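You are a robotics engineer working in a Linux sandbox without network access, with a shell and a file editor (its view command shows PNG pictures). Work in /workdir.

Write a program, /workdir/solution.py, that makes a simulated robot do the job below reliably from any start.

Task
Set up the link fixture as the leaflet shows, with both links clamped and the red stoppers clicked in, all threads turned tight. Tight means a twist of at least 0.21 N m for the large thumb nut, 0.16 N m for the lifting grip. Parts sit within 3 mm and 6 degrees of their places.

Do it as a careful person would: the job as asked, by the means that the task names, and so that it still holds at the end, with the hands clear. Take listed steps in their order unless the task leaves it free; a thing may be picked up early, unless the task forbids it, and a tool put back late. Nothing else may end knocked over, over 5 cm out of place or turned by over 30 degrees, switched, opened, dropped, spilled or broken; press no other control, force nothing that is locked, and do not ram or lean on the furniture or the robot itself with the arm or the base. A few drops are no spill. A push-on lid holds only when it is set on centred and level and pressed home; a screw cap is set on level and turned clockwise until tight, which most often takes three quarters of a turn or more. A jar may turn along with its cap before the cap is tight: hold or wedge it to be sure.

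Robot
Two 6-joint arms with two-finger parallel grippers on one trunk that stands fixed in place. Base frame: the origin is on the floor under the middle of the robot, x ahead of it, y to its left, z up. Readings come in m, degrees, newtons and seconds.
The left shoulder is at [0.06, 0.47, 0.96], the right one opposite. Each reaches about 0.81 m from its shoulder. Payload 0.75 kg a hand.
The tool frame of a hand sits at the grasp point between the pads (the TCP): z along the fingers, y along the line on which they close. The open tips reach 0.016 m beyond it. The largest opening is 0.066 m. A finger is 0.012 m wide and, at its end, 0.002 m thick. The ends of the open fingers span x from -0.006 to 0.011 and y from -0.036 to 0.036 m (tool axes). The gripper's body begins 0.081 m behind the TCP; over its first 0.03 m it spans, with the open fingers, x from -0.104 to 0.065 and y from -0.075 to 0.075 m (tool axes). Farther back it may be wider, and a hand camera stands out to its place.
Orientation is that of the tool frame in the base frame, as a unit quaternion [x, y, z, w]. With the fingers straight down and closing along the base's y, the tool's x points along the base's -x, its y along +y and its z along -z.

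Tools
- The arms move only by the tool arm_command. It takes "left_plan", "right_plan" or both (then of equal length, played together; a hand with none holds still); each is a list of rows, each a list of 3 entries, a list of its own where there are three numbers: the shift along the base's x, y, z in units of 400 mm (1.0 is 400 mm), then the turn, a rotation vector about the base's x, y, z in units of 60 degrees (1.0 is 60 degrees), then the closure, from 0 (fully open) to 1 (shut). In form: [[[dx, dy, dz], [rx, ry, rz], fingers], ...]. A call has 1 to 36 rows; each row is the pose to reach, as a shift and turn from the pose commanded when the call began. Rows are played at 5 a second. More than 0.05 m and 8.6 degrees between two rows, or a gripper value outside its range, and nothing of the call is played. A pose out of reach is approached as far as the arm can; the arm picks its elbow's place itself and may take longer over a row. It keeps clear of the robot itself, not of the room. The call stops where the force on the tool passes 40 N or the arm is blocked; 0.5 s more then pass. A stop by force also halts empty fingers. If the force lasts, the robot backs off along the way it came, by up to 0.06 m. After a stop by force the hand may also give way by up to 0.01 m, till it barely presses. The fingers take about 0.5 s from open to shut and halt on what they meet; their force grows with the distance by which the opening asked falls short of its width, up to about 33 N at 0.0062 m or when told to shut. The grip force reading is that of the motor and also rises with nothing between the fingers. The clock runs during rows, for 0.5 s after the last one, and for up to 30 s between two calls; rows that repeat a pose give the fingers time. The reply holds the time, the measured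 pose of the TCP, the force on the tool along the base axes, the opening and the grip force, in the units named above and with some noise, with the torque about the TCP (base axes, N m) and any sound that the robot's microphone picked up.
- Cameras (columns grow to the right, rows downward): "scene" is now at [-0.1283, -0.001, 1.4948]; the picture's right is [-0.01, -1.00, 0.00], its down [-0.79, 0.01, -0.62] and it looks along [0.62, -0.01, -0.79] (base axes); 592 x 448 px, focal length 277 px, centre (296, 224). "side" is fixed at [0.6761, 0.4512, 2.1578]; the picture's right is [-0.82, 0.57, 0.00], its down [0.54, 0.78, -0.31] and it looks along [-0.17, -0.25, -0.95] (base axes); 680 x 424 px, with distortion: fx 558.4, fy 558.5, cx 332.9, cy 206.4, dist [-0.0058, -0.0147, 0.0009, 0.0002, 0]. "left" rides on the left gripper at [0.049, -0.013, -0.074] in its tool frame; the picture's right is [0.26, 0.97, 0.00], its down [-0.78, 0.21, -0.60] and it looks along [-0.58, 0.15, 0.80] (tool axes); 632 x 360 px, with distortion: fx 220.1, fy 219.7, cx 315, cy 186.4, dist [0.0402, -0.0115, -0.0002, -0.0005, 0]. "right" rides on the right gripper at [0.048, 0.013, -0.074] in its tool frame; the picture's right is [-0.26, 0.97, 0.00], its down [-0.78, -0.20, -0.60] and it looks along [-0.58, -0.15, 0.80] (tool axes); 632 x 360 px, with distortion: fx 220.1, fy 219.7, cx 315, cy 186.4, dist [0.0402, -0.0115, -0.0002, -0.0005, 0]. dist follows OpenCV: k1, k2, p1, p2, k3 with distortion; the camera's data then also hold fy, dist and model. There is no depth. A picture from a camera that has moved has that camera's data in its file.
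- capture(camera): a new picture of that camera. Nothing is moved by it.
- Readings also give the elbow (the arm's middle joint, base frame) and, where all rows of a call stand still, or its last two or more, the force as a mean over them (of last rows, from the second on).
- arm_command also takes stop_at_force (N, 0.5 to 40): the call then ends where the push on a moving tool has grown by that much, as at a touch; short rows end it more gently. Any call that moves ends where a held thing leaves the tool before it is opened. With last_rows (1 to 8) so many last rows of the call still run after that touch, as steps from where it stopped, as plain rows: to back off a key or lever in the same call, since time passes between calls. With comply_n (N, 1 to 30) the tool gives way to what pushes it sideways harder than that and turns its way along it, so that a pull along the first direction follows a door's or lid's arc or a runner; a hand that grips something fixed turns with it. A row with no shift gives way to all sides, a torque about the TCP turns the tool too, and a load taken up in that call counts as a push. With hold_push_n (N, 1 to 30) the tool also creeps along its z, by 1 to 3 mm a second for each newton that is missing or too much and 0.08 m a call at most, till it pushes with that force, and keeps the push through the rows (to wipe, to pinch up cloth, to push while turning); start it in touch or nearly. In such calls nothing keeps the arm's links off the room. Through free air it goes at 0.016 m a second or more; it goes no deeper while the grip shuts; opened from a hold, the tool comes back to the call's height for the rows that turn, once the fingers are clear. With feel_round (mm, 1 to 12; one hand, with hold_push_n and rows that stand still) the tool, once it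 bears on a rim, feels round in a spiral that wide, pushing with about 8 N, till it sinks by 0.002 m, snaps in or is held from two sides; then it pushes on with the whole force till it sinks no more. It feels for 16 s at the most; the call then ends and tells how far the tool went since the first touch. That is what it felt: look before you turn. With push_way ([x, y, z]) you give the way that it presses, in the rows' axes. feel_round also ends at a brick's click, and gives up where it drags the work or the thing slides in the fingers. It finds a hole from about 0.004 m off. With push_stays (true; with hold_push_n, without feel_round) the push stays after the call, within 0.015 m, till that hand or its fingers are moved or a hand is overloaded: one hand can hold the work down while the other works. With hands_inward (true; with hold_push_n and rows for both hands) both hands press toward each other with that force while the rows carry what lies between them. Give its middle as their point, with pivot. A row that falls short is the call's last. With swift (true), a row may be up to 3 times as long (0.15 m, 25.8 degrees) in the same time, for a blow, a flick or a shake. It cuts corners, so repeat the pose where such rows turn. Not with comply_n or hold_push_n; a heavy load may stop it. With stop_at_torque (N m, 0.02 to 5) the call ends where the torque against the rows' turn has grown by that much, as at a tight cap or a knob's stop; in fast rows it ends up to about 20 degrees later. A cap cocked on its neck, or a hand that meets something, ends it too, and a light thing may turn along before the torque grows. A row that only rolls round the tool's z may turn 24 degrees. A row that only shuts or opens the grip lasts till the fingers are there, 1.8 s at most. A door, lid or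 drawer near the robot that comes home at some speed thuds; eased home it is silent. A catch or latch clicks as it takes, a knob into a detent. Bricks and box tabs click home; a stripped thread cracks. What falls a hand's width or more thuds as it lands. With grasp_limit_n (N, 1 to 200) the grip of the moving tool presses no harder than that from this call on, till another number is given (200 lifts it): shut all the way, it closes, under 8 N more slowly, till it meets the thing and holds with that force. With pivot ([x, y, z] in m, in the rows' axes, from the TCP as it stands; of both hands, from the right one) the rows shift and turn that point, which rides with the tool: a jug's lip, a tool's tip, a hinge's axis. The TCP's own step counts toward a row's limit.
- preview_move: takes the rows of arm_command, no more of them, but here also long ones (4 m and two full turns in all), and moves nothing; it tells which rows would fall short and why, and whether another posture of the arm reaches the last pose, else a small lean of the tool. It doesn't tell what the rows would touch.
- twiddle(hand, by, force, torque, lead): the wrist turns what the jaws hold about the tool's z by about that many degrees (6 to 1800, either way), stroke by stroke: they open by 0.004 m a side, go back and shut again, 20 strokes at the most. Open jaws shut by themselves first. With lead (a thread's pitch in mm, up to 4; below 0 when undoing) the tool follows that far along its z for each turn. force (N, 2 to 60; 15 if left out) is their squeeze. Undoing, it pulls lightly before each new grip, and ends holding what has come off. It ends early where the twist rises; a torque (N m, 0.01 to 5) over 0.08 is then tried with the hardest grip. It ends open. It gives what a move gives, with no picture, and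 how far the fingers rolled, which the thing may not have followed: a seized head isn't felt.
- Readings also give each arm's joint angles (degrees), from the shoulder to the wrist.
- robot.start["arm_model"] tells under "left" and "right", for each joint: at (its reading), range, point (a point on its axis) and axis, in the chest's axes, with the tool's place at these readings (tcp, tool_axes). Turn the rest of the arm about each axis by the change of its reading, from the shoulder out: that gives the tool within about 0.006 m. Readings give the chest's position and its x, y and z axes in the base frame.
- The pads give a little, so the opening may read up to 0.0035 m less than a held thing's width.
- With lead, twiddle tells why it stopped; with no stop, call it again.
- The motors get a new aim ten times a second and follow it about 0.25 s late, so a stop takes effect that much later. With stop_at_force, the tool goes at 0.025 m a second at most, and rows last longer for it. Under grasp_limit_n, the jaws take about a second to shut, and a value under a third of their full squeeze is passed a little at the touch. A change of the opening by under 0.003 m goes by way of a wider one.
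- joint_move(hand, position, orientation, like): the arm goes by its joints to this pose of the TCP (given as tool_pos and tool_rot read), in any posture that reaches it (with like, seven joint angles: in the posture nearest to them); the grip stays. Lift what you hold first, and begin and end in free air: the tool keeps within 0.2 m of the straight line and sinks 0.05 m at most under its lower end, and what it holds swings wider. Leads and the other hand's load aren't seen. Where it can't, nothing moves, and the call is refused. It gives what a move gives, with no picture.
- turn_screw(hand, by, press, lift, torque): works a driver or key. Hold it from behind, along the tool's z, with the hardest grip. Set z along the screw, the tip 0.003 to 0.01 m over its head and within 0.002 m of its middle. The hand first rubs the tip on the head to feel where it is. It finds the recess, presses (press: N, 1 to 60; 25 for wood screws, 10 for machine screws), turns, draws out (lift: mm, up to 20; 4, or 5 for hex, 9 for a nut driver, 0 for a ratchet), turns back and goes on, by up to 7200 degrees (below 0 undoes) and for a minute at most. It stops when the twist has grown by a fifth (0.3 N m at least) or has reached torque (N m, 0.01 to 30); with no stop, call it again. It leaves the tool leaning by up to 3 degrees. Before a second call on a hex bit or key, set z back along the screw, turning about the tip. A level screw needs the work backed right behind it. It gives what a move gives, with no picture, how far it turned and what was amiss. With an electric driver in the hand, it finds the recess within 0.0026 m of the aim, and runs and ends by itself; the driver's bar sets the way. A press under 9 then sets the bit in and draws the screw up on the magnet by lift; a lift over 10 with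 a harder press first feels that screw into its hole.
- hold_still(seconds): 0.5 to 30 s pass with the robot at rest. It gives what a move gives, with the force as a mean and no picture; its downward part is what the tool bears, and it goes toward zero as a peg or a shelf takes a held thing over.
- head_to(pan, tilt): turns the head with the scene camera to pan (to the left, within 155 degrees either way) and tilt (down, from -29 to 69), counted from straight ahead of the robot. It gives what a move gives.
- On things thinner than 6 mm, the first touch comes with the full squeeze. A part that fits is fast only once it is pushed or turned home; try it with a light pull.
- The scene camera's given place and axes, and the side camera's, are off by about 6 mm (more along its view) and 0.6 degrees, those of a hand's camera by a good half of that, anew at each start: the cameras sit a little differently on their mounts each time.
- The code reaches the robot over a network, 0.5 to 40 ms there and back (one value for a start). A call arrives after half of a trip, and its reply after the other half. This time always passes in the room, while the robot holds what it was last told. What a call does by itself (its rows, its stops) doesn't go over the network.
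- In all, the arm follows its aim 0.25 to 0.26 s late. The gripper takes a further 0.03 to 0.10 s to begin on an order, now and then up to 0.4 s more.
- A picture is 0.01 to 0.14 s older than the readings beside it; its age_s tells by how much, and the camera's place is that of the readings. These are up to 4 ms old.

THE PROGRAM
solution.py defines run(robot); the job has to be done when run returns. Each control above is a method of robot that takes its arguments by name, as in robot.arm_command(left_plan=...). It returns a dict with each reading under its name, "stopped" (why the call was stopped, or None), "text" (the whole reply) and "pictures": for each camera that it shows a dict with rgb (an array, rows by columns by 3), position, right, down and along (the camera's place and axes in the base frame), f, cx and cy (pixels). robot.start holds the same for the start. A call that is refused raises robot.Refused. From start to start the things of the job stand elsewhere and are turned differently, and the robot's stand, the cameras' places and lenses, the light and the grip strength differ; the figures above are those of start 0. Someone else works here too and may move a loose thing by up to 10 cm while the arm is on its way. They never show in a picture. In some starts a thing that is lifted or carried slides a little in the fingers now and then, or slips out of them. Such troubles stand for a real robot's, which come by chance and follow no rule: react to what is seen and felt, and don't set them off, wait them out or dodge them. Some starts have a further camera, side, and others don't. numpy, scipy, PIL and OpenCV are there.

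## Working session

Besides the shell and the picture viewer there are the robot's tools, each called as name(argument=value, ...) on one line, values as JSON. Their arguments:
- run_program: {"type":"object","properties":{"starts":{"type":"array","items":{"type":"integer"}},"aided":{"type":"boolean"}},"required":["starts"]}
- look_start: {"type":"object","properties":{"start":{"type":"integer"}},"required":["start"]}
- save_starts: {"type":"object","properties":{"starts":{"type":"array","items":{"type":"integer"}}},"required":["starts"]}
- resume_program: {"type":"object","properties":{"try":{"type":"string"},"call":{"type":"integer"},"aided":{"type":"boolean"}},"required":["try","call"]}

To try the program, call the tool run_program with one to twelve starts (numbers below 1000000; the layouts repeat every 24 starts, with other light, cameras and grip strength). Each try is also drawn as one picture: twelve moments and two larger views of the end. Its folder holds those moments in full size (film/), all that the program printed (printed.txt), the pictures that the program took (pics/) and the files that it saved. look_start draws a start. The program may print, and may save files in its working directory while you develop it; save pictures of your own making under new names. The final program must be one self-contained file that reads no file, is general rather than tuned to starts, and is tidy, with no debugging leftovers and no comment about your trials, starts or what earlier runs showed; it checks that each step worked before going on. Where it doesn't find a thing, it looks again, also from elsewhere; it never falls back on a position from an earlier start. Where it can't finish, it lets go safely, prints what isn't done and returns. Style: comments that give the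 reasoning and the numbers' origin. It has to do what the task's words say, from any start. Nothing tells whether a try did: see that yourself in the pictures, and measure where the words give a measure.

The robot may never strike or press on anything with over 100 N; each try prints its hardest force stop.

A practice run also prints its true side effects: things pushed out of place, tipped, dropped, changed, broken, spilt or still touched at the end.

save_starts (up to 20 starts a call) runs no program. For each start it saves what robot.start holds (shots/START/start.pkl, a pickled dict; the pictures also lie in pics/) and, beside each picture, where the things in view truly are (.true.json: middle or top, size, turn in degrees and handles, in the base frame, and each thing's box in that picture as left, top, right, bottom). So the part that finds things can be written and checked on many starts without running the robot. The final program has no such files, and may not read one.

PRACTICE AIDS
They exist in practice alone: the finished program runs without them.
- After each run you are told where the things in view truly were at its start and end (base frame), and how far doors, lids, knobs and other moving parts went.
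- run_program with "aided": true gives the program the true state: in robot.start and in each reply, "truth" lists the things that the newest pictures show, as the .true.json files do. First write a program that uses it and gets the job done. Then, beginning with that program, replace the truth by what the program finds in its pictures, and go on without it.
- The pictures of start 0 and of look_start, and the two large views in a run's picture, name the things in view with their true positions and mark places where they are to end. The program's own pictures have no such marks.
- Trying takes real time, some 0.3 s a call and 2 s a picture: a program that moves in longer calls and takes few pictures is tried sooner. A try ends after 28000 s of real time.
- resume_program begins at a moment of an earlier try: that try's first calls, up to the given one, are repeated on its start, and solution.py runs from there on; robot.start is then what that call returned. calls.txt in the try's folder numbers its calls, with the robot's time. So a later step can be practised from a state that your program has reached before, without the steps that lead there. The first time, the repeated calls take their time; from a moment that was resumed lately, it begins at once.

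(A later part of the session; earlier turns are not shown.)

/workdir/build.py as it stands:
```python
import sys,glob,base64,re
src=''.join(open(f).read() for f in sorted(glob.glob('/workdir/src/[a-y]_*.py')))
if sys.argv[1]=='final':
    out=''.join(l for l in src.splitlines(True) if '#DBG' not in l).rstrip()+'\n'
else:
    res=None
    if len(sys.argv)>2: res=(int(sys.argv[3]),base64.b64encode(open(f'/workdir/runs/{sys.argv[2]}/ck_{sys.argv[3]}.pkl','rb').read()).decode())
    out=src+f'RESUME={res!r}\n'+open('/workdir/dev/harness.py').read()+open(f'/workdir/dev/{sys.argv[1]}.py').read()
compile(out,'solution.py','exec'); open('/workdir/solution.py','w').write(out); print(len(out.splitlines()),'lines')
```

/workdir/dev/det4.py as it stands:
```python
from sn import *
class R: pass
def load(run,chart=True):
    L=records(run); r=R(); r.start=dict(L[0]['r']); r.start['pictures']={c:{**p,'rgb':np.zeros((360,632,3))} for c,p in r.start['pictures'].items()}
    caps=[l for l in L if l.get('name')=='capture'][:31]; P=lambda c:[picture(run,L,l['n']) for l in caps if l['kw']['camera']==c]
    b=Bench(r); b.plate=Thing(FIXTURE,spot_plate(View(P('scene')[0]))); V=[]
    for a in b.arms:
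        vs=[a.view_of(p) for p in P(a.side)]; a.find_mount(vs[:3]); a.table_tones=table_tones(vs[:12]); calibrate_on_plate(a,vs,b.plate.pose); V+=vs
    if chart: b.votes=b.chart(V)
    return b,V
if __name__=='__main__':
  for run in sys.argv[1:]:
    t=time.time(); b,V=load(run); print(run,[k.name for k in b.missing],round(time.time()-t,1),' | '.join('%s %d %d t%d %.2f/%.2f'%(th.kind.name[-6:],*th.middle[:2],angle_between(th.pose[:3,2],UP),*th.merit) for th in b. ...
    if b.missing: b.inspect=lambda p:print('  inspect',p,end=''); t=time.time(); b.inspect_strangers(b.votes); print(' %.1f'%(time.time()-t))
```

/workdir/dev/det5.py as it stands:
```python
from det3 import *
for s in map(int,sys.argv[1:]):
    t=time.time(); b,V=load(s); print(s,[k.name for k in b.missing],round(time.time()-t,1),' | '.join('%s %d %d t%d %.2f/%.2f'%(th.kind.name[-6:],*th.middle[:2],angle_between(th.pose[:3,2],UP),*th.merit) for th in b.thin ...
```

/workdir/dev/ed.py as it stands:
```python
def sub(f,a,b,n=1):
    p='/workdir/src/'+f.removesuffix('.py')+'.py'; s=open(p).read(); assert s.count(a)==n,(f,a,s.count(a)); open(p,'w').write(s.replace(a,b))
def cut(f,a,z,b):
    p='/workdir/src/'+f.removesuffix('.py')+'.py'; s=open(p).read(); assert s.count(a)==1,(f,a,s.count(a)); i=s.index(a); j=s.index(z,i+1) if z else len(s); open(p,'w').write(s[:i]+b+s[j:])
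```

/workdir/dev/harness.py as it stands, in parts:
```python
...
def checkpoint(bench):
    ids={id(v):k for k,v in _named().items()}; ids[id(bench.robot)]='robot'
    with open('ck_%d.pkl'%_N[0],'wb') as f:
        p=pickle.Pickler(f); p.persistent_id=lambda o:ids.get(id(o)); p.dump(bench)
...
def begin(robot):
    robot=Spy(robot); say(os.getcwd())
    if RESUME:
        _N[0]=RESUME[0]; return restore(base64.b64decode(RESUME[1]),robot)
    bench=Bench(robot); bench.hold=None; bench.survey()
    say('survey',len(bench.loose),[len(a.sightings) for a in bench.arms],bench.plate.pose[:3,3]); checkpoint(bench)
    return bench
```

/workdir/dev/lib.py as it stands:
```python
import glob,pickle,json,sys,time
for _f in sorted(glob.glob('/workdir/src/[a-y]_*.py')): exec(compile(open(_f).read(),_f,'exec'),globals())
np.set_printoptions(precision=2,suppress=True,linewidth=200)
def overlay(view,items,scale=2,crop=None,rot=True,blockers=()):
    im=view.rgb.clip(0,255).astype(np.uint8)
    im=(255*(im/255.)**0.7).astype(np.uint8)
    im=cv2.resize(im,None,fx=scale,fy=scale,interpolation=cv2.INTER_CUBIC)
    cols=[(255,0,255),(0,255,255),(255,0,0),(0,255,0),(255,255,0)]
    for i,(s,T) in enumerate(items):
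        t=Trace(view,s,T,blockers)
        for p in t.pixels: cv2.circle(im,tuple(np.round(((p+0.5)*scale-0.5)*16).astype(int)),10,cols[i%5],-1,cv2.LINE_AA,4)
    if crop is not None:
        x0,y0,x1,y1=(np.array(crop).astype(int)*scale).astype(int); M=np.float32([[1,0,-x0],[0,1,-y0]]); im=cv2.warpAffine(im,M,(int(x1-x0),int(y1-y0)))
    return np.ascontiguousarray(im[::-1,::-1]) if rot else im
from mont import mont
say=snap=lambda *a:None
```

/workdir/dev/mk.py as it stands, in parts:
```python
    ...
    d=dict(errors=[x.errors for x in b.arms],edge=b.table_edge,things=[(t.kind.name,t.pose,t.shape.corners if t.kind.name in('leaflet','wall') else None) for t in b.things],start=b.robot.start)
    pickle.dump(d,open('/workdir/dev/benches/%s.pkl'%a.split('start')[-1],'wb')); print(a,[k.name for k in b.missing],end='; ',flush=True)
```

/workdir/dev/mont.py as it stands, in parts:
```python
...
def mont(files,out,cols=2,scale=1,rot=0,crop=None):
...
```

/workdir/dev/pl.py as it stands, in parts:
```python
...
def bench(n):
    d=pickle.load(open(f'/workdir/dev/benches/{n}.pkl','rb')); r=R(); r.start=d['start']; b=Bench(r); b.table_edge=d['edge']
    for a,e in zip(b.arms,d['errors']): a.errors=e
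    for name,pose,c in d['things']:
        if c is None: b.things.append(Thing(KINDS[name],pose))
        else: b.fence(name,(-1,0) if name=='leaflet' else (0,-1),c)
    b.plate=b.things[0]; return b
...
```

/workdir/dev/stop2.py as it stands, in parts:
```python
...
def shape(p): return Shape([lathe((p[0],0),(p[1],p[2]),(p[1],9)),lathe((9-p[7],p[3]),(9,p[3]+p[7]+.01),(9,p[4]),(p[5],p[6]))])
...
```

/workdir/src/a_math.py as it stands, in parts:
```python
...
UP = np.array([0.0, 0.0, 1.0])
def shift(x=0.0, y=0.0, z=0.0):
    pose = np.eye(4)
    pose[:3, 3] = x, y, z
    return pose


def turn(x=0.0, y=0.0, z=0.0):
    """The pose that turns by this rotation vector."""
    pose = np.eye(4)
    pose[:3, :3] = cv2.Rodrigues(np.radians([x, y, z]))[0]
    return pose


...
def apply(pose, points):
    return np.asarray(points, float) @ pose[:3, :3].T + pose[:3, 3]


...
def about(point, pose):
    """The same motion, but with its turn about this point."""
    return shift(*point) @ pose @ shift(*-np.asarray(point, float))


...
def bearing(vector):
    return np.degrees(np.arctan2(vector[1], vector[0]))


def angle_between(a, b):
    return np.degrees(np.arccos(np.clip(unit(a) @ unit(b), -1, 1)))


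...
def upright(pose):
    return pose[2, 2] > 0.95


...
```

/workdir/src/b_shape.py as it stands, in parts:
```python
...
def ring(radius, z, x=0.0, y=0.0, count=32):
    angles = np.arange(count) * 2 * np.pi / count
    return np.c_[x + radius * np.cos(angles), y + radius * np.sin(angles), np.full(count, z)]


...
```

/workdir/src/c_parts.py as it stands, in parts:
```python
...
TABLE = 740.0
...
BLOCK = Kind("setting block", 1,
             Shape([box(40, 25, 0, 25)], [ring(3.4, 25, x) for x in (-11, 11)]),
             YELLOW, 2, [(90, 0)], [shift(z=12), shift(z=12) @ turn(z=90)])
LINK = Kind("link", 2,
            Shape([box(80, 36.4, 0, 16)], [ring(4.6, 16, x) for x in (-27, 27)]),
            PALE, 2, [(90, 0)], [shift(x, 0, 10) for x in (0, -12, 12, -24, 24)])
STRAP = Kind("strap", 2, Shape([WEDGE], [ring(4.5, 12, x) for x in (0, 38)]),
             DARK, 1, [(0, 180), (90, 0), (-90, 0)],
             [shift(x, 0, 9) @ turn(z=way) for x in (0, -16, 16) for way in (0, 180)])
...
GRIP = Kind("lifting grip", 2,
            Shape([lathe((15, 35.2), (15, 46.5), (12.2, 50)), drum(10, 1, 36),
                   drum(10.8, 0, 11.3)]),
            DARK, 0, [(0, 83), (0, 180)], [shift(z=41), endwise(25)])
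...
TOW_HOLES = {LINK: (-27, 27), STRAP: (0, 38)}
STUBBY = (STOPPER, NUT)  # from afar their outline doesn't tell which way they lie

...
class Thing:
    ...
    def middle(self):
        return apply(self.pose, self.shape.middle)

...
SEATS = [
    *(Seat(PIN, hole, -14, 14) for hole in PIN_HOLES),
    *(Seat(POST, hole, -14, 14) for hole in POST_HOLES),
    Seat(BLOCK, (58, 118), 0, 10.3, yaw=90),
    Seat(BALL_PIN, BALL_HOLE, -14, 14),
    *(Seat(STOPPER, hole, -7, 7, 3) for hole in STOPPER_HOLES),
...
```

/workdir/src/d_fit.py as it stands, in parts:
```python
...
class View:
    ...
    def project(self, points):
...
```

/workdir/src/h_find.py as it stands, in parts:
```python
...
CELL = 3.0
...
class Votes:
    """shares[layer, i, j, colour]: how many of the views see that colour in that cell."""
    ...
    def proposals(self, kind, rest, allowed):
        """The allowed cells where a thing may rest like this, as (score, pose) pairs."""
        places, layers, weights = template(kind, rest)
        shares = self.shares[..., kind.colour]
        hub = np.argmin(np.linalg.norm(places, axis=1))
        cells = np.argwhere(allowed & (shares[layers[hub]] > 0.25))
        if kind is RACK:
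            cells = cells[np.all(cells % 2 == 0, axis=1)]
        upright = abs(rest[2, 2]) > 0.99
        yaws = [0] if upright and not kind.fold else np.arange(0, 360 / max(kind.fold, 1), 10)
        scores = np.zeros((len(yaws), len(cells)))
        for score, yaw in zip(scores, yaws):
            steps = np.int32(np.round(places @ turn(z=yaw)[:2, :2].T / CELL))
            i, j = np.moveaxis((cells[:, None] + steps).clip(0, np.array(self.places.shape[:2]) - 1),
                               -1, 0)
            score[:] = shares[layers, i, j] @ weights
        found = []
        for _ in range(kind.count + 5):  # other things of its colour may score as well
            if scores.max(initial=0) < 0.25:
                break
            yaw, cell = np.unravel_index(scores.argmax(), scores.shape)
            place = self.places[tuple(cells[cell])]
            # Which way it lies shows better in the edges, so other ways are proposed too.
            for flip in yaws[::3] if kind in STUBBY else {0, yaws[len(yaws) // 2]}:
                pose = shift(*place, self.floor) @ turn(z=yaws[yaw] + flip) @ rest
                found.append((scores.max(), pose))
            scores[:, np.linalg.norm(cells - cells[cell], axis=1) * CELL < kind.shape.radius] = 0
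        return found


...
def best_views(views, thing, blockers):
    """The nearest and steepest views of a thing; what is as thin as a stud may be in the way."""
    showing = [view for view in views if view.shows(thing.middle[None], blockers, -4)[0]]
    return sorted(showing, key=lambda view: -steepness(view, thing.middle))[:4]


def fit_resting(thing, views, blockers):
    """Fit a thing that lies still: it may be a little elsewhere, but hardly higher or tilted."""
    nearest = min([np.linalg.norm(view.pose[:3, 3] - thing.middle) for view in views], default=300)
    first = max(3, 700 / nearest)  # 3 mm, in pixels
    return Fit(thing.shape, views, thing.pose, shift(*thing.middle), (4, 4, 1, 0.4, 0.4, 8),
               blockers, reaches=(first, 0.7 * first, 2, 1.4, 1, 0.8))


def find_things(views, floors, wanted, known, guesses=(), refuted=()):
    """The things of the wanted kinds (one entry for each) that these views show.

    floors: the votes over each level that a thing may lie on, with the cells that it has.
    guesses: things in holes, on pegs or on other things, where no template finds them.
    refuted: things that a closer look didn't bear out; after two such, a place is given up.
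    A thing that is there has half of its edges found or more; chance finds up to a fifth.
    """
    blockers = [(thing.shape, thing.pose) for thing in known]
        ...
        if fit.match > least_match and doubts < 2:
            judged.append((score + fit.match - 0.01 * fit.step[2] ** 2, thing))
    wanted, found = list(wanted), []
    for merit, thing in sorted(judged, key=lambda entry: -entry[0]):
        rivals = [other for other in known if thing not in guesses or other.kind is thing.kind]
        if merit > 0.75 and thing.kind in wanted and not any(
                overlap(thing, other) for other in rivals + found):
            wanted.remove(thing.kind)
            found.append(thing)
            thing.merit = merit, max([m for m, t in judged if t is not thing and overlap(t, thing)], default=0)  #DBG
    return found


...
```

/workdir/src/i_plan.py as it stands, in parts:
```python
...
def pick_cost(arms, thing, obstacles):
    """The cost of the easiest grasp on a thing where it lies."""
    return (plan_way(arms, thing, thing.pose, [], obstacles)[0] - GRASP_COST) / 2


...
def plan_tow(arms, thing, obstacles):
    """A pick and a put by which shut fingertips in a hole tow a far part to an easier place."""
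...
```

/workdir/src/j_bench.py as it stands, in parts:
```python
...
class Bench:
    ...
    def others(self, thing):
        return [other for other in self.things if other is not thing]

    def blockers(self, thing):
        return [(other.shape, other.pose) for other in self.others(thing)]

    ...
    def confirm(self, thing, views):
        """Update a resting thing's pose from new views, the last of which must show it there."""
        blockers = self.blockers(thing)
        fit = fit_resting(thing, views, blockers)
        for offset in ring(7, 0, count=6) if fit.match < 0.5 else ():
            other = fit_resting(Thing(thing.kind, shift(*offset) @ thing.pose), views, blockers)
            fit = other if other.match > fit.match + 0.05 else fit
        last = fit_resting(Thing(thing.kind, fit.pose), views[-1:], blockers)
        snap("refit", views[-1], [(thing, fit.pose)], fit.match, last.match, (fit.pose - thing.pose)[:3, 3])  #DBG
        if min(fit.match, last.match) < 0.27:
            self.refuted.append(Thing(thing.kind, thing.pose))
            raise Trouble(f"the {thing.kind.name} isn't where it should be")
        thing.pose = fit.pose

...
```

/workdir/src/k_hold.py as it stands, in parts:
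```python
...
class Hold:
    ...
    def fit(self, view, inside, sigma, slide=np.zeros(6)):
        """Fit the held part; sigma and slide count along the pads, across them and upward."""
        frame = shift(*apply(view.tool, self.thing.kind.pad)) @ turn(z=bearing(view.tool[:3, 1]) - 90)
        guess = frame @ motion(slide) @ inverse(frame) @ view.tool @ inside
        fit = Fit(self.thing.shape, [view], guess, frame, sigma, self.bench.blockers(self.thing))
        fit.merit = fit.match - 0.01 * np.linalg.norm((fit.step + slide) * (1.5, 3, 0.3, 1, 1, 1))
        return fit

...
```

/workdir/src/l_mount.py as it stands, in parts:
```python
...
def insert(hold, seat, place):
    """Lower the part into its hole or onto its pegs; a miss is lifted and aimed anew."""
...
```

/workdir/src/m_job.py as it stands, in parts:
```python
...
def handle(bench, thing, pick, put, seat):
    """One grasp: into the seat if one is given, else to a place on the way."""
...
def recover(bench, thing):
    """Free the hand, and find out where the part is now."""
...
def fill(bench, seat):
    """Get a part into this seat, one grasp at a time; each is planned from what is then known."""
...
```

```bash
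cd /workdir/dev; export OMP_NUM_THREADS=1; cat ../runs/019_start19/say.txt | cut -c1-200 | tail -8; (timeout 250 python det4.py 019_start19 > /tmp/p1.txt 2>&1 &  timeout 250 python det4.py 012_start20 > /tmp/p2.txt 2>&1; wait); cat /tmp/p1.txt /tmp/p2.txt | cut -c1-700; cat sn.py
```

```text
0 0s /workdir/runs/019_start19
019_start19 ['lifting grip'] 21.7 strap 288 -233 t179 1.38/1.37
  inspect [ 313. -377.]  inspect [ 286. -410.]  inspect [436. 622.]  inspect [679. 238.]  inspect [679.  170.5]  inspect [ 556. -305.] 4.3
012_start20 [] 21.0  block 390 -159 t90 1.31/1.11 | l post 692 264 t89 1.30/1.28
from lib import *
from PIL import Image
def records(run):
    f=open(f'/workdir/runs/{run}/log.pkl','rb'); out=[]
    while True:
        try: out.append(pickle.load(f))
        except Exception: return out
KINDS={k.name:k for k in PARTS+[FIXTURE,RACK,STAND]}
def picfile(run,L,n):
    caps=[l for l in L if l.get('name')=='capture']; k=sum(l['n']<=n for l in caps)-1
    fs=sorted(glob.glob(f'/workdir/runs/{run}/pics/*.png'),key=lambda f:int(f.split('/')[-1].split('_')[0]))
    return caps[k],fs[len(fs)-len(caps)+k]
def picture(run,L,n):
    c,f=picfile(run,L,n)
    return {**c['r']['pictures'][c['kw']['camera']],'rgb':np.array(Image.open(f).convert('RGB'))}
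def view_at(run,L,s):
    v=View(picture(run,L,s['n'])); v.pose=s['pose']; v.tool=s['tool']; v.blockers=[(finger_bulk(s['gap']),s['tool'])]; return v
if __name__=='__main__':
    # sn.py half scale run:n,n,n ...   (n- for no overlay)
    half,scale=int(sys.argv[1]),float(sys.argv[2]); ims=[]
    for a in sys.argv[3:]:
        run,ns=a.split(':'); L=records(run)
        for n in ns.split(','):
            bare=n.endswith('-'); n=int(n.rstrip('-'))
            s=[l for l in L if 'snap' in l and l['n']<=n][-1]; v=view_at(run,L,s); items=[(KINDS[k].shape,p) for k,p in s['items']]
            c=v.project(apply(items[-1][1],items[-1][0].middle))
            im=overlay(v,[] if bare else items,scale,np.r_[c-half,c+half] if half else None); cv2.putText(im,f"{run[4:]} {s['n']}",(2,12),0,.45,(255,255,0)); ims.append(im)
    mont(ims,'/workdir/pics/a.png',cols=max(1,min(len(ims),int(1300//ims[0].shape[1]))))
```

```bash
cd /workdir/dev; export OMP_NUM_THREADS=1; rm -f ../pics/a.png; cat > v1.py <<'EOF'
from det4 import *
ims=[]
for run,kind,pl in (('019_start19',STRAP,None),('019_start19',GRIP,(313,-377)),('012_start20',BLOCK,None)):
    if pl is None: b,V=load(run)
    th=[t for t in b.things if t.kind is kind and not upright(t.pose)][0] if pl is None else Thing(kind,shift(*pl,TABLE))
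    for v in best_views(V,th,[])[:3]:
        c=v.project(th.middle); ims.append(overlay(v,[] if pl else [(th.shape,th.pose)],2,np.r_[c-70,c+70]))
mont(ims,'/workdir/pics/a.png',cols=3)
EOF
timeout 200 python v1.py; python - <<'EOF'
import json,glob
for f in glob.glob('/workdir/shots/20/pics/*.true.json'):
    d=json.load(open(f)); d=d if isinstance(d,list) else d.get('things',d)
    for t in d:
        if 'block' in t['name']: print(t)
EOF
```

```text
{'name': 'setting block', 'centre': [0.397, -0.149, 0.752], 'size': [0.04, 0.025, 0.025], 'yaw': 57.0, 'tilt': 0, 'foot_top_z': [0.74, 0.765], 'box': [283, 228, 301, 246]}
{'name': 'setting block', 'centre': [0.397, -0.149, 0.752], 'size': [0.04, 0.025, 0.025], 'yaw': 57.0, 'tilt': 0, 'foot_top_z': [0.74, 0.765], 'box': [339, 286, 354, 301]}
{'name': 'setting block', 'centre': [0.397, -0.149, 0.752], 'size': [0.04, 0.025, 0.025], 'yaw': 57.0, 'tilt': 0, 'foot_top_z': [0.74, 0.765], 'box': [312, 95, 342, 124]}
{'name': 'setting block', 'centre': [0.397, -0.149, 0.752], 'size': [0.04, 0.025, 0.025], 'yaw': 57.0, 'tilt': 0, 'foot_top_z': [0.74, 0.765]}
```

View /workdir/pics/a.png

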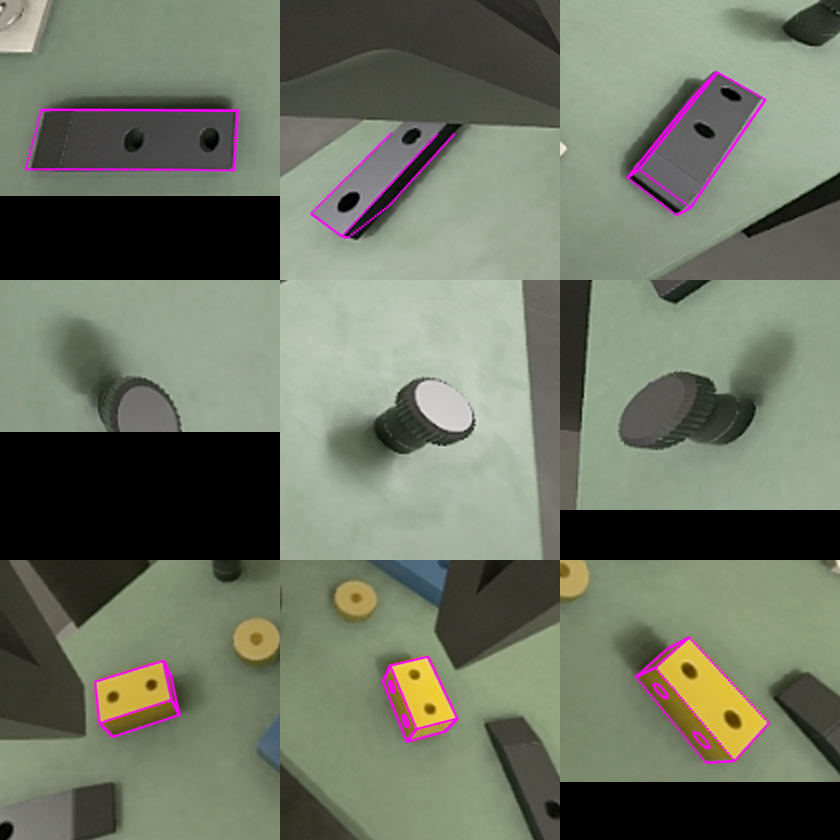

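```bash
cd /workdir/dev; export OMP_NUM_THREADS=1; cat > v2.py <<'EOF'
from det4 import *
for run,items in (('019_start19',((STRAP,(288,-233)),(GRIP,(313,-377)))),('012_start20',((BLOCK,(390,-159)),))):
    b,V=load(run,False)
    for kind,pl in items:
        pl=np.array(pl,float); votes=Votes(V,pl-90,pl+90,TABLE); ok=np.linalg.norm(votes.places-pl,axis=-1)<30
        for i,rest in enumerate(kind.rests):
            for score,pose in votes.proposals(kind,rest,ok):
                th=Thing(kind,pose); vs=best_views(V,th,[]); f=fit_resting(th,vs,[]); g=fit_resting(Thing(kind,f.pose),vs,[])
                print(kind.name,i,'score %.2f match %.2f seen %.0f'%(score,f.match,f.seen),f.step,'again %.2f %.0f'%(g.match,g.seen),g.step,th.middle,round(bearing(pose[:3,0])))
        if kind is GRIP:
            i,j=np.int32((pl-votes.low)/CELL); print(votes.shares[:,i,j])
EOF
timeout 200 python v2.py
```

```text
strap 0 score 0.77 match 0.36 seen 145 [ 0.08 -1.63  0.19  0.67 -0.14 -0.22] again 0.66 264 [-2.26 -0.7  -0.09 -0.05 -0.15 -4.  ] [ 291. -230.  746.] -70
strap 0 score 0.77 match 0.36 seen 148 [-0.79 -1.63  2.39 -1.17 -0.59 -1.03] again 0.56 242 [-1.5  -2.99 -3.73  0.44  0.19 -4.1 ] [ 291. -230.  746.] 110
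strap 1 score 0.75 match 0.35 seen 121 [ 0.68 -2.2  -2.06 -0.59 -0.38  0.27] again 0.36 123 [-0.22  0.76 -2.43 -0.84 -0.32 -0.07] [ 291. -230.  746.] -70
strap 1 score 0.75 match 0.36 seen 123 [ 0.8  -2.18 -1.42  0.1  -0.09  0.55] again 0.35 122 [ 0.03 -0.09 -0.69 -0.44 -0.19 -0.19] [ 291. -230.  746.] 110
strap 2 score 0.58 match 0.19 seen 61 [ 0.14 -0.54 -1.54  0.02 -0.06  2.46] again 0.19 63 [-0.55 -0.46 -0.97  0.08  0.03  1.18] [ 291. -233.  752.] 110
strap 2 score 0.58 match 0.29 seen 87 [ 2.89  1.07 -0.88  0.2   0.75 -4.62] again 0.29 87 [ 0.11 -0.45 -0.7   0.07  0.74 -0.48] [ 291. -233.  752.] -70
strap 3 score 0.61 match 0.19 seen 56 [ 0.25  0.6  -0.41 -0.1  -0.02  2.76] again 0.19 56 [-0.04 -0.06 -0.2  -0.03  0.    0.26] [ 291. -233.  752.] 110
strap 3 score 0.61 match 0.19 seen 61 [-0.8   1.36 -0.81  0.15  0.02  1.33] again 0.18 59 [ 0.04 -0.65 -0.42  0.08  0.04  0.02] [ 291. -233.  752.] -70
lifting grip 1 score 0.35 match 0.19 seen 59 [-3.48  1.75 -3.96  0.07  0.14 -7.38] again 0.20 63 [-0.69 -0.36 -0.66 -0.03 -0.05  1.7 ] [ 304.   -368.    753.77] -20
lifting grip 1 score 0.35 match 0.19 seen 56 [  0.49   1.95  -1.32  -0.08  -0.17 -12.96] again 0.22 66 [-2.83  0.84 -2.82 -0.02 -0.04 -3.99] [ 304.   -368.    753.77] 160
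[[0.06 0.39 0.54 0.   0.   0.  ]
 [0.   0.4  0.6  0.   0.   0.  ]
 [0.   0.41 0.59 0.   0.   0.  ]
 [0.   0.41 0.59 0.   0.   0.  ]
 [0.   0.42 0.58 0.   0.   0.  ]
 [0.01 0.42 0.56 0.   0.   0.  ]
 [0.   0.47 0.52 0.   0.   0.  ]
 [0.   0.67 0.33 0.   0.   0.  ]
 [0.   0.78 0.22 0.   0.   0.  ]
 [0.   0.8  0.2  0.   0.   0.  ]
 [0.   0.81 0.19 0.   0.   0.  ]]
setting block 0 score 0.56 match 0.85 seen 309 [ 0.13 -0.95  0.21 -0.16 -0.39 -3.18] again 0.85 309 [ 0.02 -0.    0.01 -0.05 -0.14  0.02] [ 390.  -159.   752.5] 60
setting block 0 score 0.56 match 0.16 seen 52 [ 1.17  3.58 -6.29  0.07  0.41 -1.43] again 0.24 79 [ 1.4   1.94 -1.4   0.49  0.52 -1.64] [ 390.  -159.   752.5] 150
setting block 1 score 0.56 match 0.82 seen 258 [ 0.14 -0.94  0.22 -0.17 -0.4  -3.18] again 0.82 258 [ 0.02 -0.01  0.   -0.05 -0.15  0.03] [ 390.  -159.   752.5] 60
setting block 1 score 0.56 match 0.14 seen 44 [-1.03  0.05 -7.12  0.21  0.67 -4.14] again 0.19 55 [ 3.64  1.22 -4.7   0.36  0.33 -0.37] [ 390.  -159.   752.5] 150
```

```bash
cd /workdir; cat > /tmp/e2.py <<'EOF'
import sys; sys.path.insert(0,'/workdir/dev')
from ed import *
sub('h_find','''        shares = self.shares[..., kind.colour]
''','''        # A black part's flat top looks pale where it mirrors a lamp.
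        shares = self.shares[..., kind.colour] + 0.7 * (kind.colour == DARK) * self.shares[..., PALE]
''')
sub('h_find','''def find_things(''','''def settle_sides(thing, views, blockers):
    """Its outline tells where an oblong thing lies; only then do its holes tell which way round."""
    place = (shift(*thing.middle[:2], apply(thing.pose, thing.shape.corners)[:, 2].min() + 0.3)
             @ turn(z=bearing(thing.pose[:3, 0])))
    fits = [fit_resting(Thing(thing.kind, place @ turn(z=flip) @ rest), views, blockers)
            for rest, flip in product(thing.kind.rests, range(0, 360 // thing.kind.fold, 180))]
    say("sides", thing.kind.name, np.array([fit.match - 0.01 * fit.step[2] ** 2 for fit in fits]))  #DBG
    return max(fits, key=lambda fit: fit.match - 0.01 * fit.step[2] ** 2
               + 0.05 * upright(fit.pose)).pose


def find_things(''')
sub('h_find','''            found.append(thing)
''','''            found.append(thing)
            for _ in range(2 * (thing.kind in OBLONG and thing not in guesses)):
                thing.pose = settle_sides(thing, best_views(views, thing, blockers), blockers)
''')
sub('c_parts','''STUBBY =''','''OBLONG = (BLOCK, LINK, STRAP)
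STUBBY =''')
EOF
python /tmp/e2.py; cd dev; cat alldet.sh; cat > det6.py <<'EOF'
from det4 import *
import lib,det3
out=[]
lib.say=lambda *a: out.append(a[1][-5:]+str(a[2]).replace('0.','.')) if a[0]=='sides' else 0
for run in sys.argv[1:]:
    out.clear(); b,V=load(run) if '_' in run else det3.load(int(run))
    print(run,[k.name for k in b.missing],*out[1::2],' | '.join('%s %d %d t%d %.2f/%.2f'%(th.kind.name[-6:],*th.middle[:2],angle_between(th.pose[:3,2],UP),*th.merit) for th in b.things if hasattr(th,'merit') and (th.merit[0]<1.0 or not upright(th.pose))),flush=True)
    d=dict(errors=[x.errors for x in b.arms],edge=b.table_edge,things=[(t.kind.name,t.pose,t.shape.corners if t.kind.name in('leaflet','wall') else None) for t in b.things],start=b.robot.start)
    pickle.dump(d,open('/workdir/dev/benches/%s.pkl'%run.split('start')[-1],'wb'))
EOF
export OMP_NUM_THREADS=1; (timeout 500 python det6.py 019_start19 012_start20 019_start11 019_start13 019_start15 019_start16 019_start17 019_start18 019_start22 019_start23 012_start0 > /tmp/p1.txt 2>&1 &  timeout 500 python det6.py 018_start1 018_start10 018_start5 018_start6 018_start8 018_start9 012_start14 012_start3 011_start2 011_start4 011_start7 > /tmp/p2.txt 2>&1; wait); cat /tmp/p1.txt /tmp/p2.txt | tr -s ' ' | cut -c1-400
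```

```text
export OMP_NUM_THREADS=1 OPENBLAS_NUM_THREADS=1
(python det5.py 12 14 20 3 6 8 > /tmp/o1 2>&1; python det4.py 009_start0 009_start14 >> /tmp/o1 2>&1) &  python det4.py  009_start3 011_start1 011_start14 011_start2 011_start4 011_start5 011_start7 > /tmp/o2 2>&1; wait; cat /tmp/o1 /tmp/o2
019_start19 [] link[.76 .29] link[.7 .31] strap[ .69 .48 .54 .58 -.13 -.15 -.2 -.09] strap[.7 .57 .63 .6 .16 .17 .19 .19] block[.8 .78] 
012_start20 [] link[.77 .11] link[.69 .17] strap[.72 .59 .66 .66 .2 .19 .21 .19] strap[.69 .57 .6 .62 .22 .21 .21 .19] block[.85 .76] l post 692 264 t89 1.30/1.28
019_start11 [] strap[.84 .67 .77 .78 .26 .27 .3 .25] link[.75 .17] strap[.73 .56 .66 .67 .28 .16 .11 .28] link[.63 .31] block[.76 .72] 
019_start13 [] strap[.78 .64 .68 .68 .32 .31 .34 .31] link[.68 .25] strap[ .75 .55 .61 .63 -.25 .24 -.29 -.29] block[.78 .73] link[.66 .32] 
019_start15 [] link[.77 .18] strap[ .88 .7 .79 .79 -.74 -.17 -.56 .17] strap[.75 .62 .63 .62 .23 .13 .18 .24] link[.63 .18] block[.82 .76] 
019_start16 [] link[.79 .02] link[ .75 -.06] strap[.8 .62 .66 .68 .26 .23 .24 .22] strap[ .83 .63 .69 .73 -.98 -.99 -.94 -.97] block[.76 .7 ] 
019_start17 [] link[.77 .17] strap[ .85 .68 .78 .8 -.25 -.08 .19 -.2 ] link[.71 .34] strap[ .72 .56 .61 .62 -.11 -.11 -.01 . ] block[.33 .33] block 704 -434 t0 0.97/0.96
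019_start18 [] strap[ .82 .64 .72 .69 -.01 .3 -.1 .34] link[.8 .07] link[.69 .21] block[.8 .75] strap[ .74 .53 .63 .62 -.61 -.65 -.66 -.62] 
019_start22 [] link[ .78 -.15] strap[.74 .55 .67 .68 .25 .27 .26 .28] link[.67 .16] strap[.65 .48 .6 .62 .22 .23 .23 .24] block[.78 .76] 
019_start23 [] link[.78 .17] link[.76 .21] strap[.8 .65 .72 .72 .29 .28 .3 .27] strap[ .66 .53 .55 .56 -.03 .01 -.01 -.05] block[.81 .74] 
012_start0 [] link[.77 .15] strap[ .75 .61 .66 .67 -.15 -.1 -.12 .22] strap[.68 .52 .42 .47 .3 .13 .17 .31] link[.64 .33] block[.81 .76] 
018_start1 [] strap[.9 .75 .83 .84 .49 .54 .56 .48] link[.71 .17] strap[ .87 .67 .78 .79 .33 -.87 -.87 .16] link[.64 .25] block[.83 .79] 
018_start10 [] link[.76 .27] link[.72 .16] strap[.8 .64 .69 .68 .25 .26 .27 .23] strap[ .69 .55 .61 .58 -.23 .14 -1.29 -.29] block[.8 .76] 
018_start5 [] strap[ .77 .62 .65 .64 .22 -. .24 .18] link[.76 .05] strap[ .72 .58 .62 .61 .19 -.06 -.07 .2 ] link[.65 .21] block[.85 .82] 
018_start6 [] link[.75 .2 ] strap[ .72 .59 .66 .67 -.33 .19 -.1 -.31] link[.76 .23] strap[ .77 .61 .72 .72 .02 .17 -.01 .21] block[.78 .74] ng pin 565 209 t90 1.36/1.19
018_start8 [] strap[.78 .58 .65 .68 .35 .31 .34 .34] link[.71 .25] strap[ .78 .63 .75 .76 .35 -.02 -.47 -.02] link[.64 .13] block[.8 .79] topper 408 261 t179 1.50/1.17
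018_start9 [] link[.73 .13] link[ .73 -.6 ] strap[.78 .62 .66 .69 .24 .23 .26 .16] strap[.69 .55 .61 .63 .36 .28 .32 .31] block[.83 .75] 
012_start14 [] strap[ .79 .62 .68 .7 -.59 -.49 -.62 -.31] link[.74 .06] link[.72 .02] strap[ .74 .6 .66 .65 -.3 -.66 .22 .03] block[.89 .83] 
012_start3 [] link[.72 .18] link[.68 .13] strap[.75 .59 .63 .67 .1 .17 .19 .33] strap[.63 .52 .57 .57 .25 .27 .27 .26] block[.78 .75] 
011_start2 [] strap[.84 .69 .76 .74 .3 .25 .25 .26] link[.78 .29] link[ .78 -.08] strap[.73 .57 .61 .65 .28 .28 .27 .24] block[.87 .86] 
011_start4 [] strap[ .87 .67 .76 .77 -.59 -.43 -.55 -.55] strap[ .76 .63 .7 .7 .17 .16 -.23 .17] link[.74 .12] link[.72 .15] block[.71 .61] 
011_start7 [] link[.75 .25] strap[.84 .65 .7 .73 .02 .22 .08 .03] strap[.79 .56 .65 .64 .13 .21 .14 .17] link[.69 .19] block[.82 .79] 
```

```bash
cd /workdir/dev; export OMP_NUM_THREADS=1; rm -f ../pics/a.png; cat > v1.py <<'EOF'
from det4 import *
ims=[]
b,V=load('019_start17'); th=[t for t in b.things if t.kind is BLOCK][0]; print(th.middle,bearing(th.pose[:3,0]))
for v in best_views(V,th,b.blockers(th)):
    c=v.project(th.middle); ims.append(overlay(v,[(th.shape,th.pose)],3,np.r_[c-40,c+40]))
mont(ims,'/workdir/pics/a.png',cols=4)
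for yaw in range(0,180,15):
    f=fit_resting(Thing(BLOCK,shift(*th.middle[:2],TABLE)@turn(z=yaw)),best_views(V,th,b.blockers(th)),b.blockers(th)); print(yaw,round(f.match,2),f.step)
EOF
timeout 200 python v1.py
```

```text
[ 704.66 -434.67  754.95] -109.72773781227127
0 0.19 [-3.34  3.55  0.39  0.16  0.13 -6.18]
15 0.12 [ 0.56  1.66  0.76 -0.04 -0.    5.38]
30 0.13 [ 3.79  1.52  0.83 -0.03  0.02 -1.63]
45 0.32 [ 0.43 -0.04  1.71 -0.28 -0.36 24.69]
60 0.32 [ 0.44 -0.04  1.73 -0.21 -0.41  9.97]
75 0.32 [ 0.46 -0.05  1.72 -0.13 -0.44 -4.77]
90 0.33 [  0.46  -0.04   1.73  -0.05  -0.44 -19.52]
105 0.22 [-0.47  9.03  1.39  0.03 -0.01 -8.14]
120 0.14 [ 2.11 -0.5   1.35  0.03 -0.07 16.67]
135 0.36 [ 9.25  1.89  1.56 -0.08 -0.37 25.18]
150 0.23 [-1.33  5.74  0.86  0.24  0.09 11.39]
165 0.23 [-2.11  5.98  0.7   0.19  0.36 -0.98]
```

View /workdir/pics/a.png

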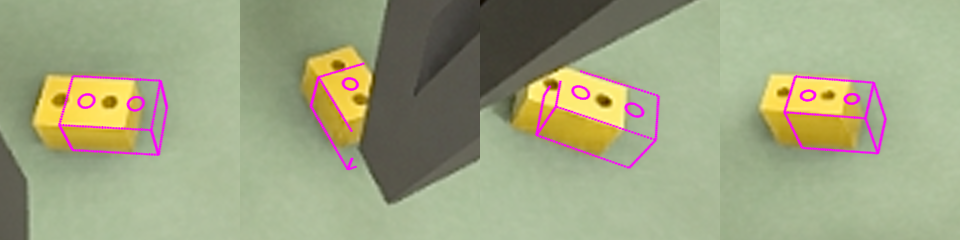

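```bash
cd /workdir; cat > /tmp/e3.py <<'EOF'
import sys; sys.path.insert(0,'/workdir/dev')
from ed import *
sub('h_find','''def settle_sides(''','''def fit_nearby(thing, views, blockers):
    """The same, but as long as the match is poor, it starts anew from places round about."""
    fit = fit_resting(thing, views, blockers)
    for radius in (6, 12):
        for offset in ring(radius, 0, count=radius) if fit.match < 0.5 else ():
            other = fit_resting(Thing(thing.kind, shift(*offset) @ thing.pose), views, blockers)
            fit = other if other.match > fit.match + radius / 100 else fit
    return fit


def settle_sides(''')
sub('h_find','''            for _ in range(2 * (thing.kind in OBLONG and thing not in guesses)):
                thing.pose = settle_sides(thing, best_views(views, thing, blockers), blockers)
''','''            if thing.kind in OBLONG and thing not in guesses:
                thing.pose = settle_sides(thing, best_views(views, thing, blockers), blockers)
''')
sub('h_find','''    place = (shift(*thing.middle[:2], apply(thing.pose, thing.shape.corners)[:, 2].min() + 0.3)
             @ turn(z=bearing(thing.pose[:3, 0])))
''','''    pose = fit_nearby(thing, views, blockers).pose
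    x, y, _ = apply(pose, thing.shape.middle)
    place = shift(x, y, apply(pose, thing.shape.corners)[:, 2].min()) @ turn(z=bearing(pose[:3, 0]))
''')
cut('j_bench','''        fit = fit_resting(thing, views, blockers)
        for offset''','''        last = fit_resting''','''        fit = fit_nearby(thing, views, blockers)
''')
EOF
python /tmp/e3.py; cd dev; sed -i 's/\*out\[1::2\]/*out/' det6.py; export OMP_NUM_THREADS=1; (timeout 500 python det6.py 019_start19 012_start20 > /tmp/p1.txt 2>&1 &  timeout 500 python det6.py 019_start17 018_start8 > /tmp/p2.txt 2>&1; wait); cat /tmp/p1.txt /tmp/p2.txt | tr -s ' ' | cut -c1-400
cat > exp16.py <<'EOF'
def run(robot):
    t0=time.time(); bench=begin(robot)
    try:
        for part in [p for p in bench.loose if p.kind in TOW_HOLES]:
            if pick_cost(bench.arms,part,bench.others(part))>3:
                chain=plan_tow(bench.arms,part,bench.others(part)); say('==',part.kind.name,bool(chain),part.middle)
                if chain:
                    try: handle(bench,part,*chain,None)
                    except Trouble as e: say('TROUBLE',e); recover(bench,part)
        for seat in SEATS[-2:-1]+SEATS[8:9]: fill(bench,seat)
    except Exception: say('CRASH',traceback.format_exc()[-600:])
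    checkpoint(bench); say('end wall',time.time()-t0)
EOF
cd ..; python build.py exp16
```

```text
019_start19 [] link[.76 .28] link[.7 .31] strap[ .69 .5 .56 .58 -.17 -.2 -.24 -.13] strap[.7 .57 .62 .61 .15 .16 .18 .18] block[.79 .78] 
012_start20 [] link[.77 .08] link[.69 .16] strap[.72 .59 .66 .66 .21 .2 .21 .2 ] strap[.69 .57 .6 .62 .23 .22 .23 .2 ] block[.85 .76] l post 692 264 t89 1.30/1.28
019_start17 [] link[.77 .17] strap[ .85 .69 .78 .8 -.72 -.72 -.77 -.75] link[.72 .36] strap[ .72 .54 .62 .62 -.1 -.09 -.02 .06] block[.82 .7 ] block 709 -423 t0 0.97/0.96
018_start8 [] strap[.78 .58 .65 .68 .36 .32 .34 .35] link[.7 .24] strap[ .78 .63 .74 .76 .35 .02 -.11 .02] link[.63 .13] block[.79 .79] topper 408 261 t179 1.50/1.17
2191 lines
```

run_program(starts=[25,37,31,43])

```text
start 25: the program ran to its end; ended at 414 s after 205 calls; force stops 0; side effects: none; picture: runs/020_start25/film.png
truly, at the start (base frame, m): locating pin middle [0.382, 0.158, 0.758], turned 16.0 degrees; locating pin middle [0.692, 0.252, 0.758], turned -2.0 degrees; locating pin middle [0.602, 0.22, 0.758], turned -6.0 degrees; locating pin middle [0.774, 0.308, 0.758], turned 88.0 degrees; heel post middle [0.348, 0.227, 0.766], turned 156.0 degrees; heel post middle [0.363, 0.082, 0.766], turned 85.0 degrees; datum ball pin middle [0.677, 0.213, 0.765], turned 3.0 degrees; setting block middle [0.376, -0.192, 0.752], turned -167.0 degrees; milled link middle [0.405, -0.034, 0.748], turned -61.0 degrees; fixture strap middle [0.683, -0.218, 0.746], turned -37.0 degrees; thick washer middle [0.511, -0.221, 0.758], turned -77.0 degrees; milled link middle [0.51, 0.425, 0.748], turned 23.0 degrees; fixture strap middle [0.751, -0.399, 0.746], turned -166.0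 degrees; thick washer middle [0.524, -0.275, 0.758], turned -77.0 degrees; chip stopper middle [0.647, 0.404, 0.749], turned -134.0 degrees; chip stopper middle [0.371, 0.317, 0.749], turned -178.0 degrees
truly, at the end (base frame, m): locating pin middle [0.382, 0.158, 0.758], turned 16.0 degrees; locating pin middle [0.602, 0.22, 0.758], turned -6.0 degrees; locating pin middle [0.774, 0.308, 0.758], turned 88.0 degrees; heel post middle [0.348, 0.227, 0.766], turned 156.0 degrees; heel post middle [0.363, 0.082, 0.766], turned 85.0 degrees; datum ball pin middle [0.677, 0.213, 0.765], turned 3.0 degrees; setting block middle [0.376, -0.192, 0.752], turned -167.0 degrees; milled link middle [0.405, -0.034, 0.748], turned -61.0 degrees; fixture strap middle [0.568, -0.311, 0.746], turned -37.0 degrees; thick washer middle [0.511, -0.221, 0.758], turned -77.0 degrees; milled link middle [0.51, 0.425, 0.748], turned 23.0 degrees; fixture strap middle [0.602, -0.4, 0.746], turned -154.0 degrees; thick washer middle [0.524, -0.275, 0.758], turned -77.0 degrees; chip stopper middle [0.487, -0.107, 0.766], turned -148.0 degrees; chip stopper middle [0.371, 0.317, 0.749], turned -178.0 degrees; large thumb nut middle [0.431, -0.243, 0.748], turned 23.0 degrees

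start 37: the program ran to its end; ended at 399 s after 205 calls; force stops 0; side effects: none; picture: runs/020_start37/film.png
truly, at the start (base frame, m): locating pin middle [0.464, 0.382, 0.758], turned 10.0 degrees; locating pin middle [0.397, 0.185, 0.758], turned -18.0 degrees; locating pin middle [0.697, 0.377, 0.758], turned 147.0 degrees; locating pin middle [0.43, 0.282, 0.758], turned 52.0 degrees; heel post middle [0.607, 0.445, 0.766], turned -88.0 degrees; heel post middle [0.666, 0.12, 0.766], turned -141.0 degrees; datum ball pin middle [0.386, 0.412, 0.765], turned -122.0 degrees; setting block middle [0.366, -0.33, 0.752], turned 144.0 degrees; milled link middle [0.376, 0.061, 0.748], turned -61.0 degrees; fixture strap middle [0.392, -0.113, 0.746], turned 124.0 degrees; thick washer middle [0.428, -0.197, 0.758], turned -110.0 degrees; milled link middle [0.754, 0.33, 0.748], turned 95.0 degrees; fixture strap middle [0.71, -0.265, 0.746], turned 174.0 degrees; thick washer middle [0.409, -0.25, 0.758], turned -110.0 degrees; chip stopper middle [0.374, 0.145, 0.749], turned -26.0 degrees; chip stopper middle [0.406, 0.455, 0.749], turned 82.0 degrees
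truly, at the end (base frame, m): locating pin middle [0.464, 0.382, 0.758], turned 10.0 degrees; locating pin middle [0.397, 0.185, 0.758], turned -18.0 degrees; locating pin middle [0.697, 0.377, 0.758], turned 147.0 degrees; locating pin middle [0.43, 0.282, 0.758], turned 52.0 degrees; heel post middle [0.607, 0.445, 0.766], turned -88.0 degrees; heel post middle [0.666, 0.12, 0.766], turned -141.0 degrees; datum ball pin middle [0.386, 0.412, 0.765], turned -122.0 degrees; setting block middle [0.366, -0.33, 0.752], turned 144.0 degrees; milled link middle [0.376, 0.061, 0.748], turned -61.0 degrees; fixture strap middle [0.392, -0.113, 0.746], turned 124.0 degrees; thick washer middle [0.428, -0.197, 0.758], turned -110.0 degrees; milled link middle [0.686, 0.309, 0.748], turned 131.0 degrees; fixture strap middle [0.595, -0.325, 0.746], turned 132.0 degrees; thick washer middle [0.409, -0.25, 0.758], turned -110.0 degrees; chip stopper middle [0.49, -0.107, 0.766], turned -24.0 degrees; large thumb nut middle [0.679, -0.163, 0.748], turned -63.0 degrees

start 31: the program ran to its end; ended at 418 s after 219 calls; force stops 0; side effects: none; picture: runs/020_start31/film.png
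truly, at the start (base frame, m): locating pin middle [0.683, 0.227, 0.758], turned -156.0 degrees; locating pin middle [0.755, 0.282, 0.758], turned -16.0 degrees; locating pin middle [0.586, 0.524, 0.758], turned -60.0 degrees; locating pin middle [0.669, 0.445, 0.758], turned -77.0 degrees; heel post middle [0.41, 0.247, 0.766], turned 156.0 degrees; heel post middle [0.371, 0.036, 0.766], turned -48.0 degrees; datum ball pin middle [0.386, 0.299, 0.765], turned -65.0 degrees; setting block middle [0.432, -0.097, 0.752], turned 98.0 degrees; milled link middle [0.441, 0.403, 0.748], turned -50.0 degrees; fixture strap middle [0.623, -0.061, 0.746], turned -84.0 degrees; thick washer middle [0.522, -0.075, 0.758], turned -98.0 degrees; milled link middle [0.426, 0.551, 0.748], turned -86.0 degrees; fixture strap middle [0.721, -0.284, 0.746], turned 169.0 degrees; thick washer middle [0.514, -0.13, 0.758], turned -98.0 degrees; chip stopper middle [0.377, 0.457, 0.749], turned 89.0 degrees; chip stopper middle [0.438, 0.2, 0.749], turned 28.0 degrees
truly, at the end (base frame, m): locating pin middle [0.683, 0.227, 0.758], turned -156.0 degrees; locating pin middle [0.755, 0.282, 0.758], turned -16.0 degrees; locating pin middle [0.586, 0.524, 0.758], turned -60.0 degrees; locating pin middle [0.669, 0.445, 0.758], turned -77.0 degrees; heel post middle [0.41, 0.247, 0.766], turned 156.0 degrees; heel post middle [0.371, 0.036, 0.766], turned -48.0 degrees; datum ball pin middle [0.386, 0.299, 0.765], turned -65.0 degrees; setting block middle [0.432, -0.097, 0.752], turned 98.0 degrees; milled link middle [0.441, 0.403, 0.748], turned -50.0 degrees; fixture strap middle [0.605, -0.084, 0.746], turned -82.0 degrees; thick washer middle [0.522, -0.075, 0.758], turned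 -98.0 degrees; milled link middle [0.426, 0.551, 0.748], turned -86.0 degrees; fixture strap middle [0.604, -0.342, 0.746], turned 129.0 degrees; thick washer middle [0.514, -0.13, 0.758], turned -98.0 degrees; chip stopper middle [0.377, 0.457, 0.749], turned 89.0 degrees; chip stopper middle [0.486, -0.007, 0.766], turned 9.0 degrees

start 43: the program ran to its end; ended at 372 s after 184 calls; force stops 0; side effects: none; picture: runs/020_start43/film.png
truly, at the start (base frame, m): locating pin middle [0.443, 0.422, 0.758], turned 5.0 degrees; locating pin middle [0.665, 0.186, 0.758], turned 117.0 degrees; locating pin middle [0.623, -0.074, 0.758], turned -46.0 degrees; locating pin middle [0.635, 0.136, 0.758], turned 166.0 degrees; heel post middle [0.399, 0.321, 0.766], turned 28.0 degrees; heel post middle [0.358, 0.349, 0.766], turned 81.0 degrees; datum ball pin middle [0.509, 0.462, 0.765], turned -14.0 degrees; setting block middle [0.563, -0.32, 0.752], turned -70.0 degrees; milled link middle [0.318, 0.177, 0.748], turned 147.0 degrees; fixture strap middle [0.312, -0.231, 0.746], turned -164.0 degrees; thick washer middle [0.335, -0.079, 0.758], turned -76.0 degrees; milled link middle [0.681, 0.266, 0.748], turned -106.0 degrees; fixture strap middle [0.574, -0.205, 0.746], turned 15.0 degrees; thick washer middle [0.348, -0.133, 0.758], turned -76.0 degrees; chip stopper middle [0.422, 0.214, 0.749], turned -92.0 degrees; chip stopper middle [0.345, 0.294, 0.749], turned -21.0 degrees
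truly, at the end (base frame, m): locating pin middle [0.443, 0.422, 0.758], turned 5.0 degrees; locating pin middle [0.665, 0.186, 0.758], turned 117.0 degrees; locating pin middle [0.623, -0.074, 0.758], turned -46.0 degrees; locating pin middle [0.635, 0.136, 0.758], turned 166.0 degrees; heel post middle [0.399, 0.321, 0.766], turned 28.0 degrees; heel post middle [0.358, 0.349, 0.766], turned 81.0 degrees; datum ball pin middle [0.509, 0.462, 0.765], turned -14.0 degrees; setting block middle [0.563, -0.32, 0.752], turned -70.0 degrees; milled link middle [0.318, 0.177, 0.748], turned 147.0 degrees; fixture strap middle [0.312, -0.231, 0.746], turned -164.0 degrees; thick washer middle [0.335, -0.079, 0.758], turned -76.0 degrees; milled link middle [0.619, 0.391, 0.748], turned -82.0 degrees; fixture strap middle [0.574, -0.205, 0.746], turned 15.0 degrees; thick washer middle [0.348, -0.133, 0.758], turned -76.0 degrees; chip stopper middle [0.438, -0.107, 0.766], turned -81.0 degrees; chip stopper middle [0.345, 0.294, 0.749], turned -21.0 degrees
```

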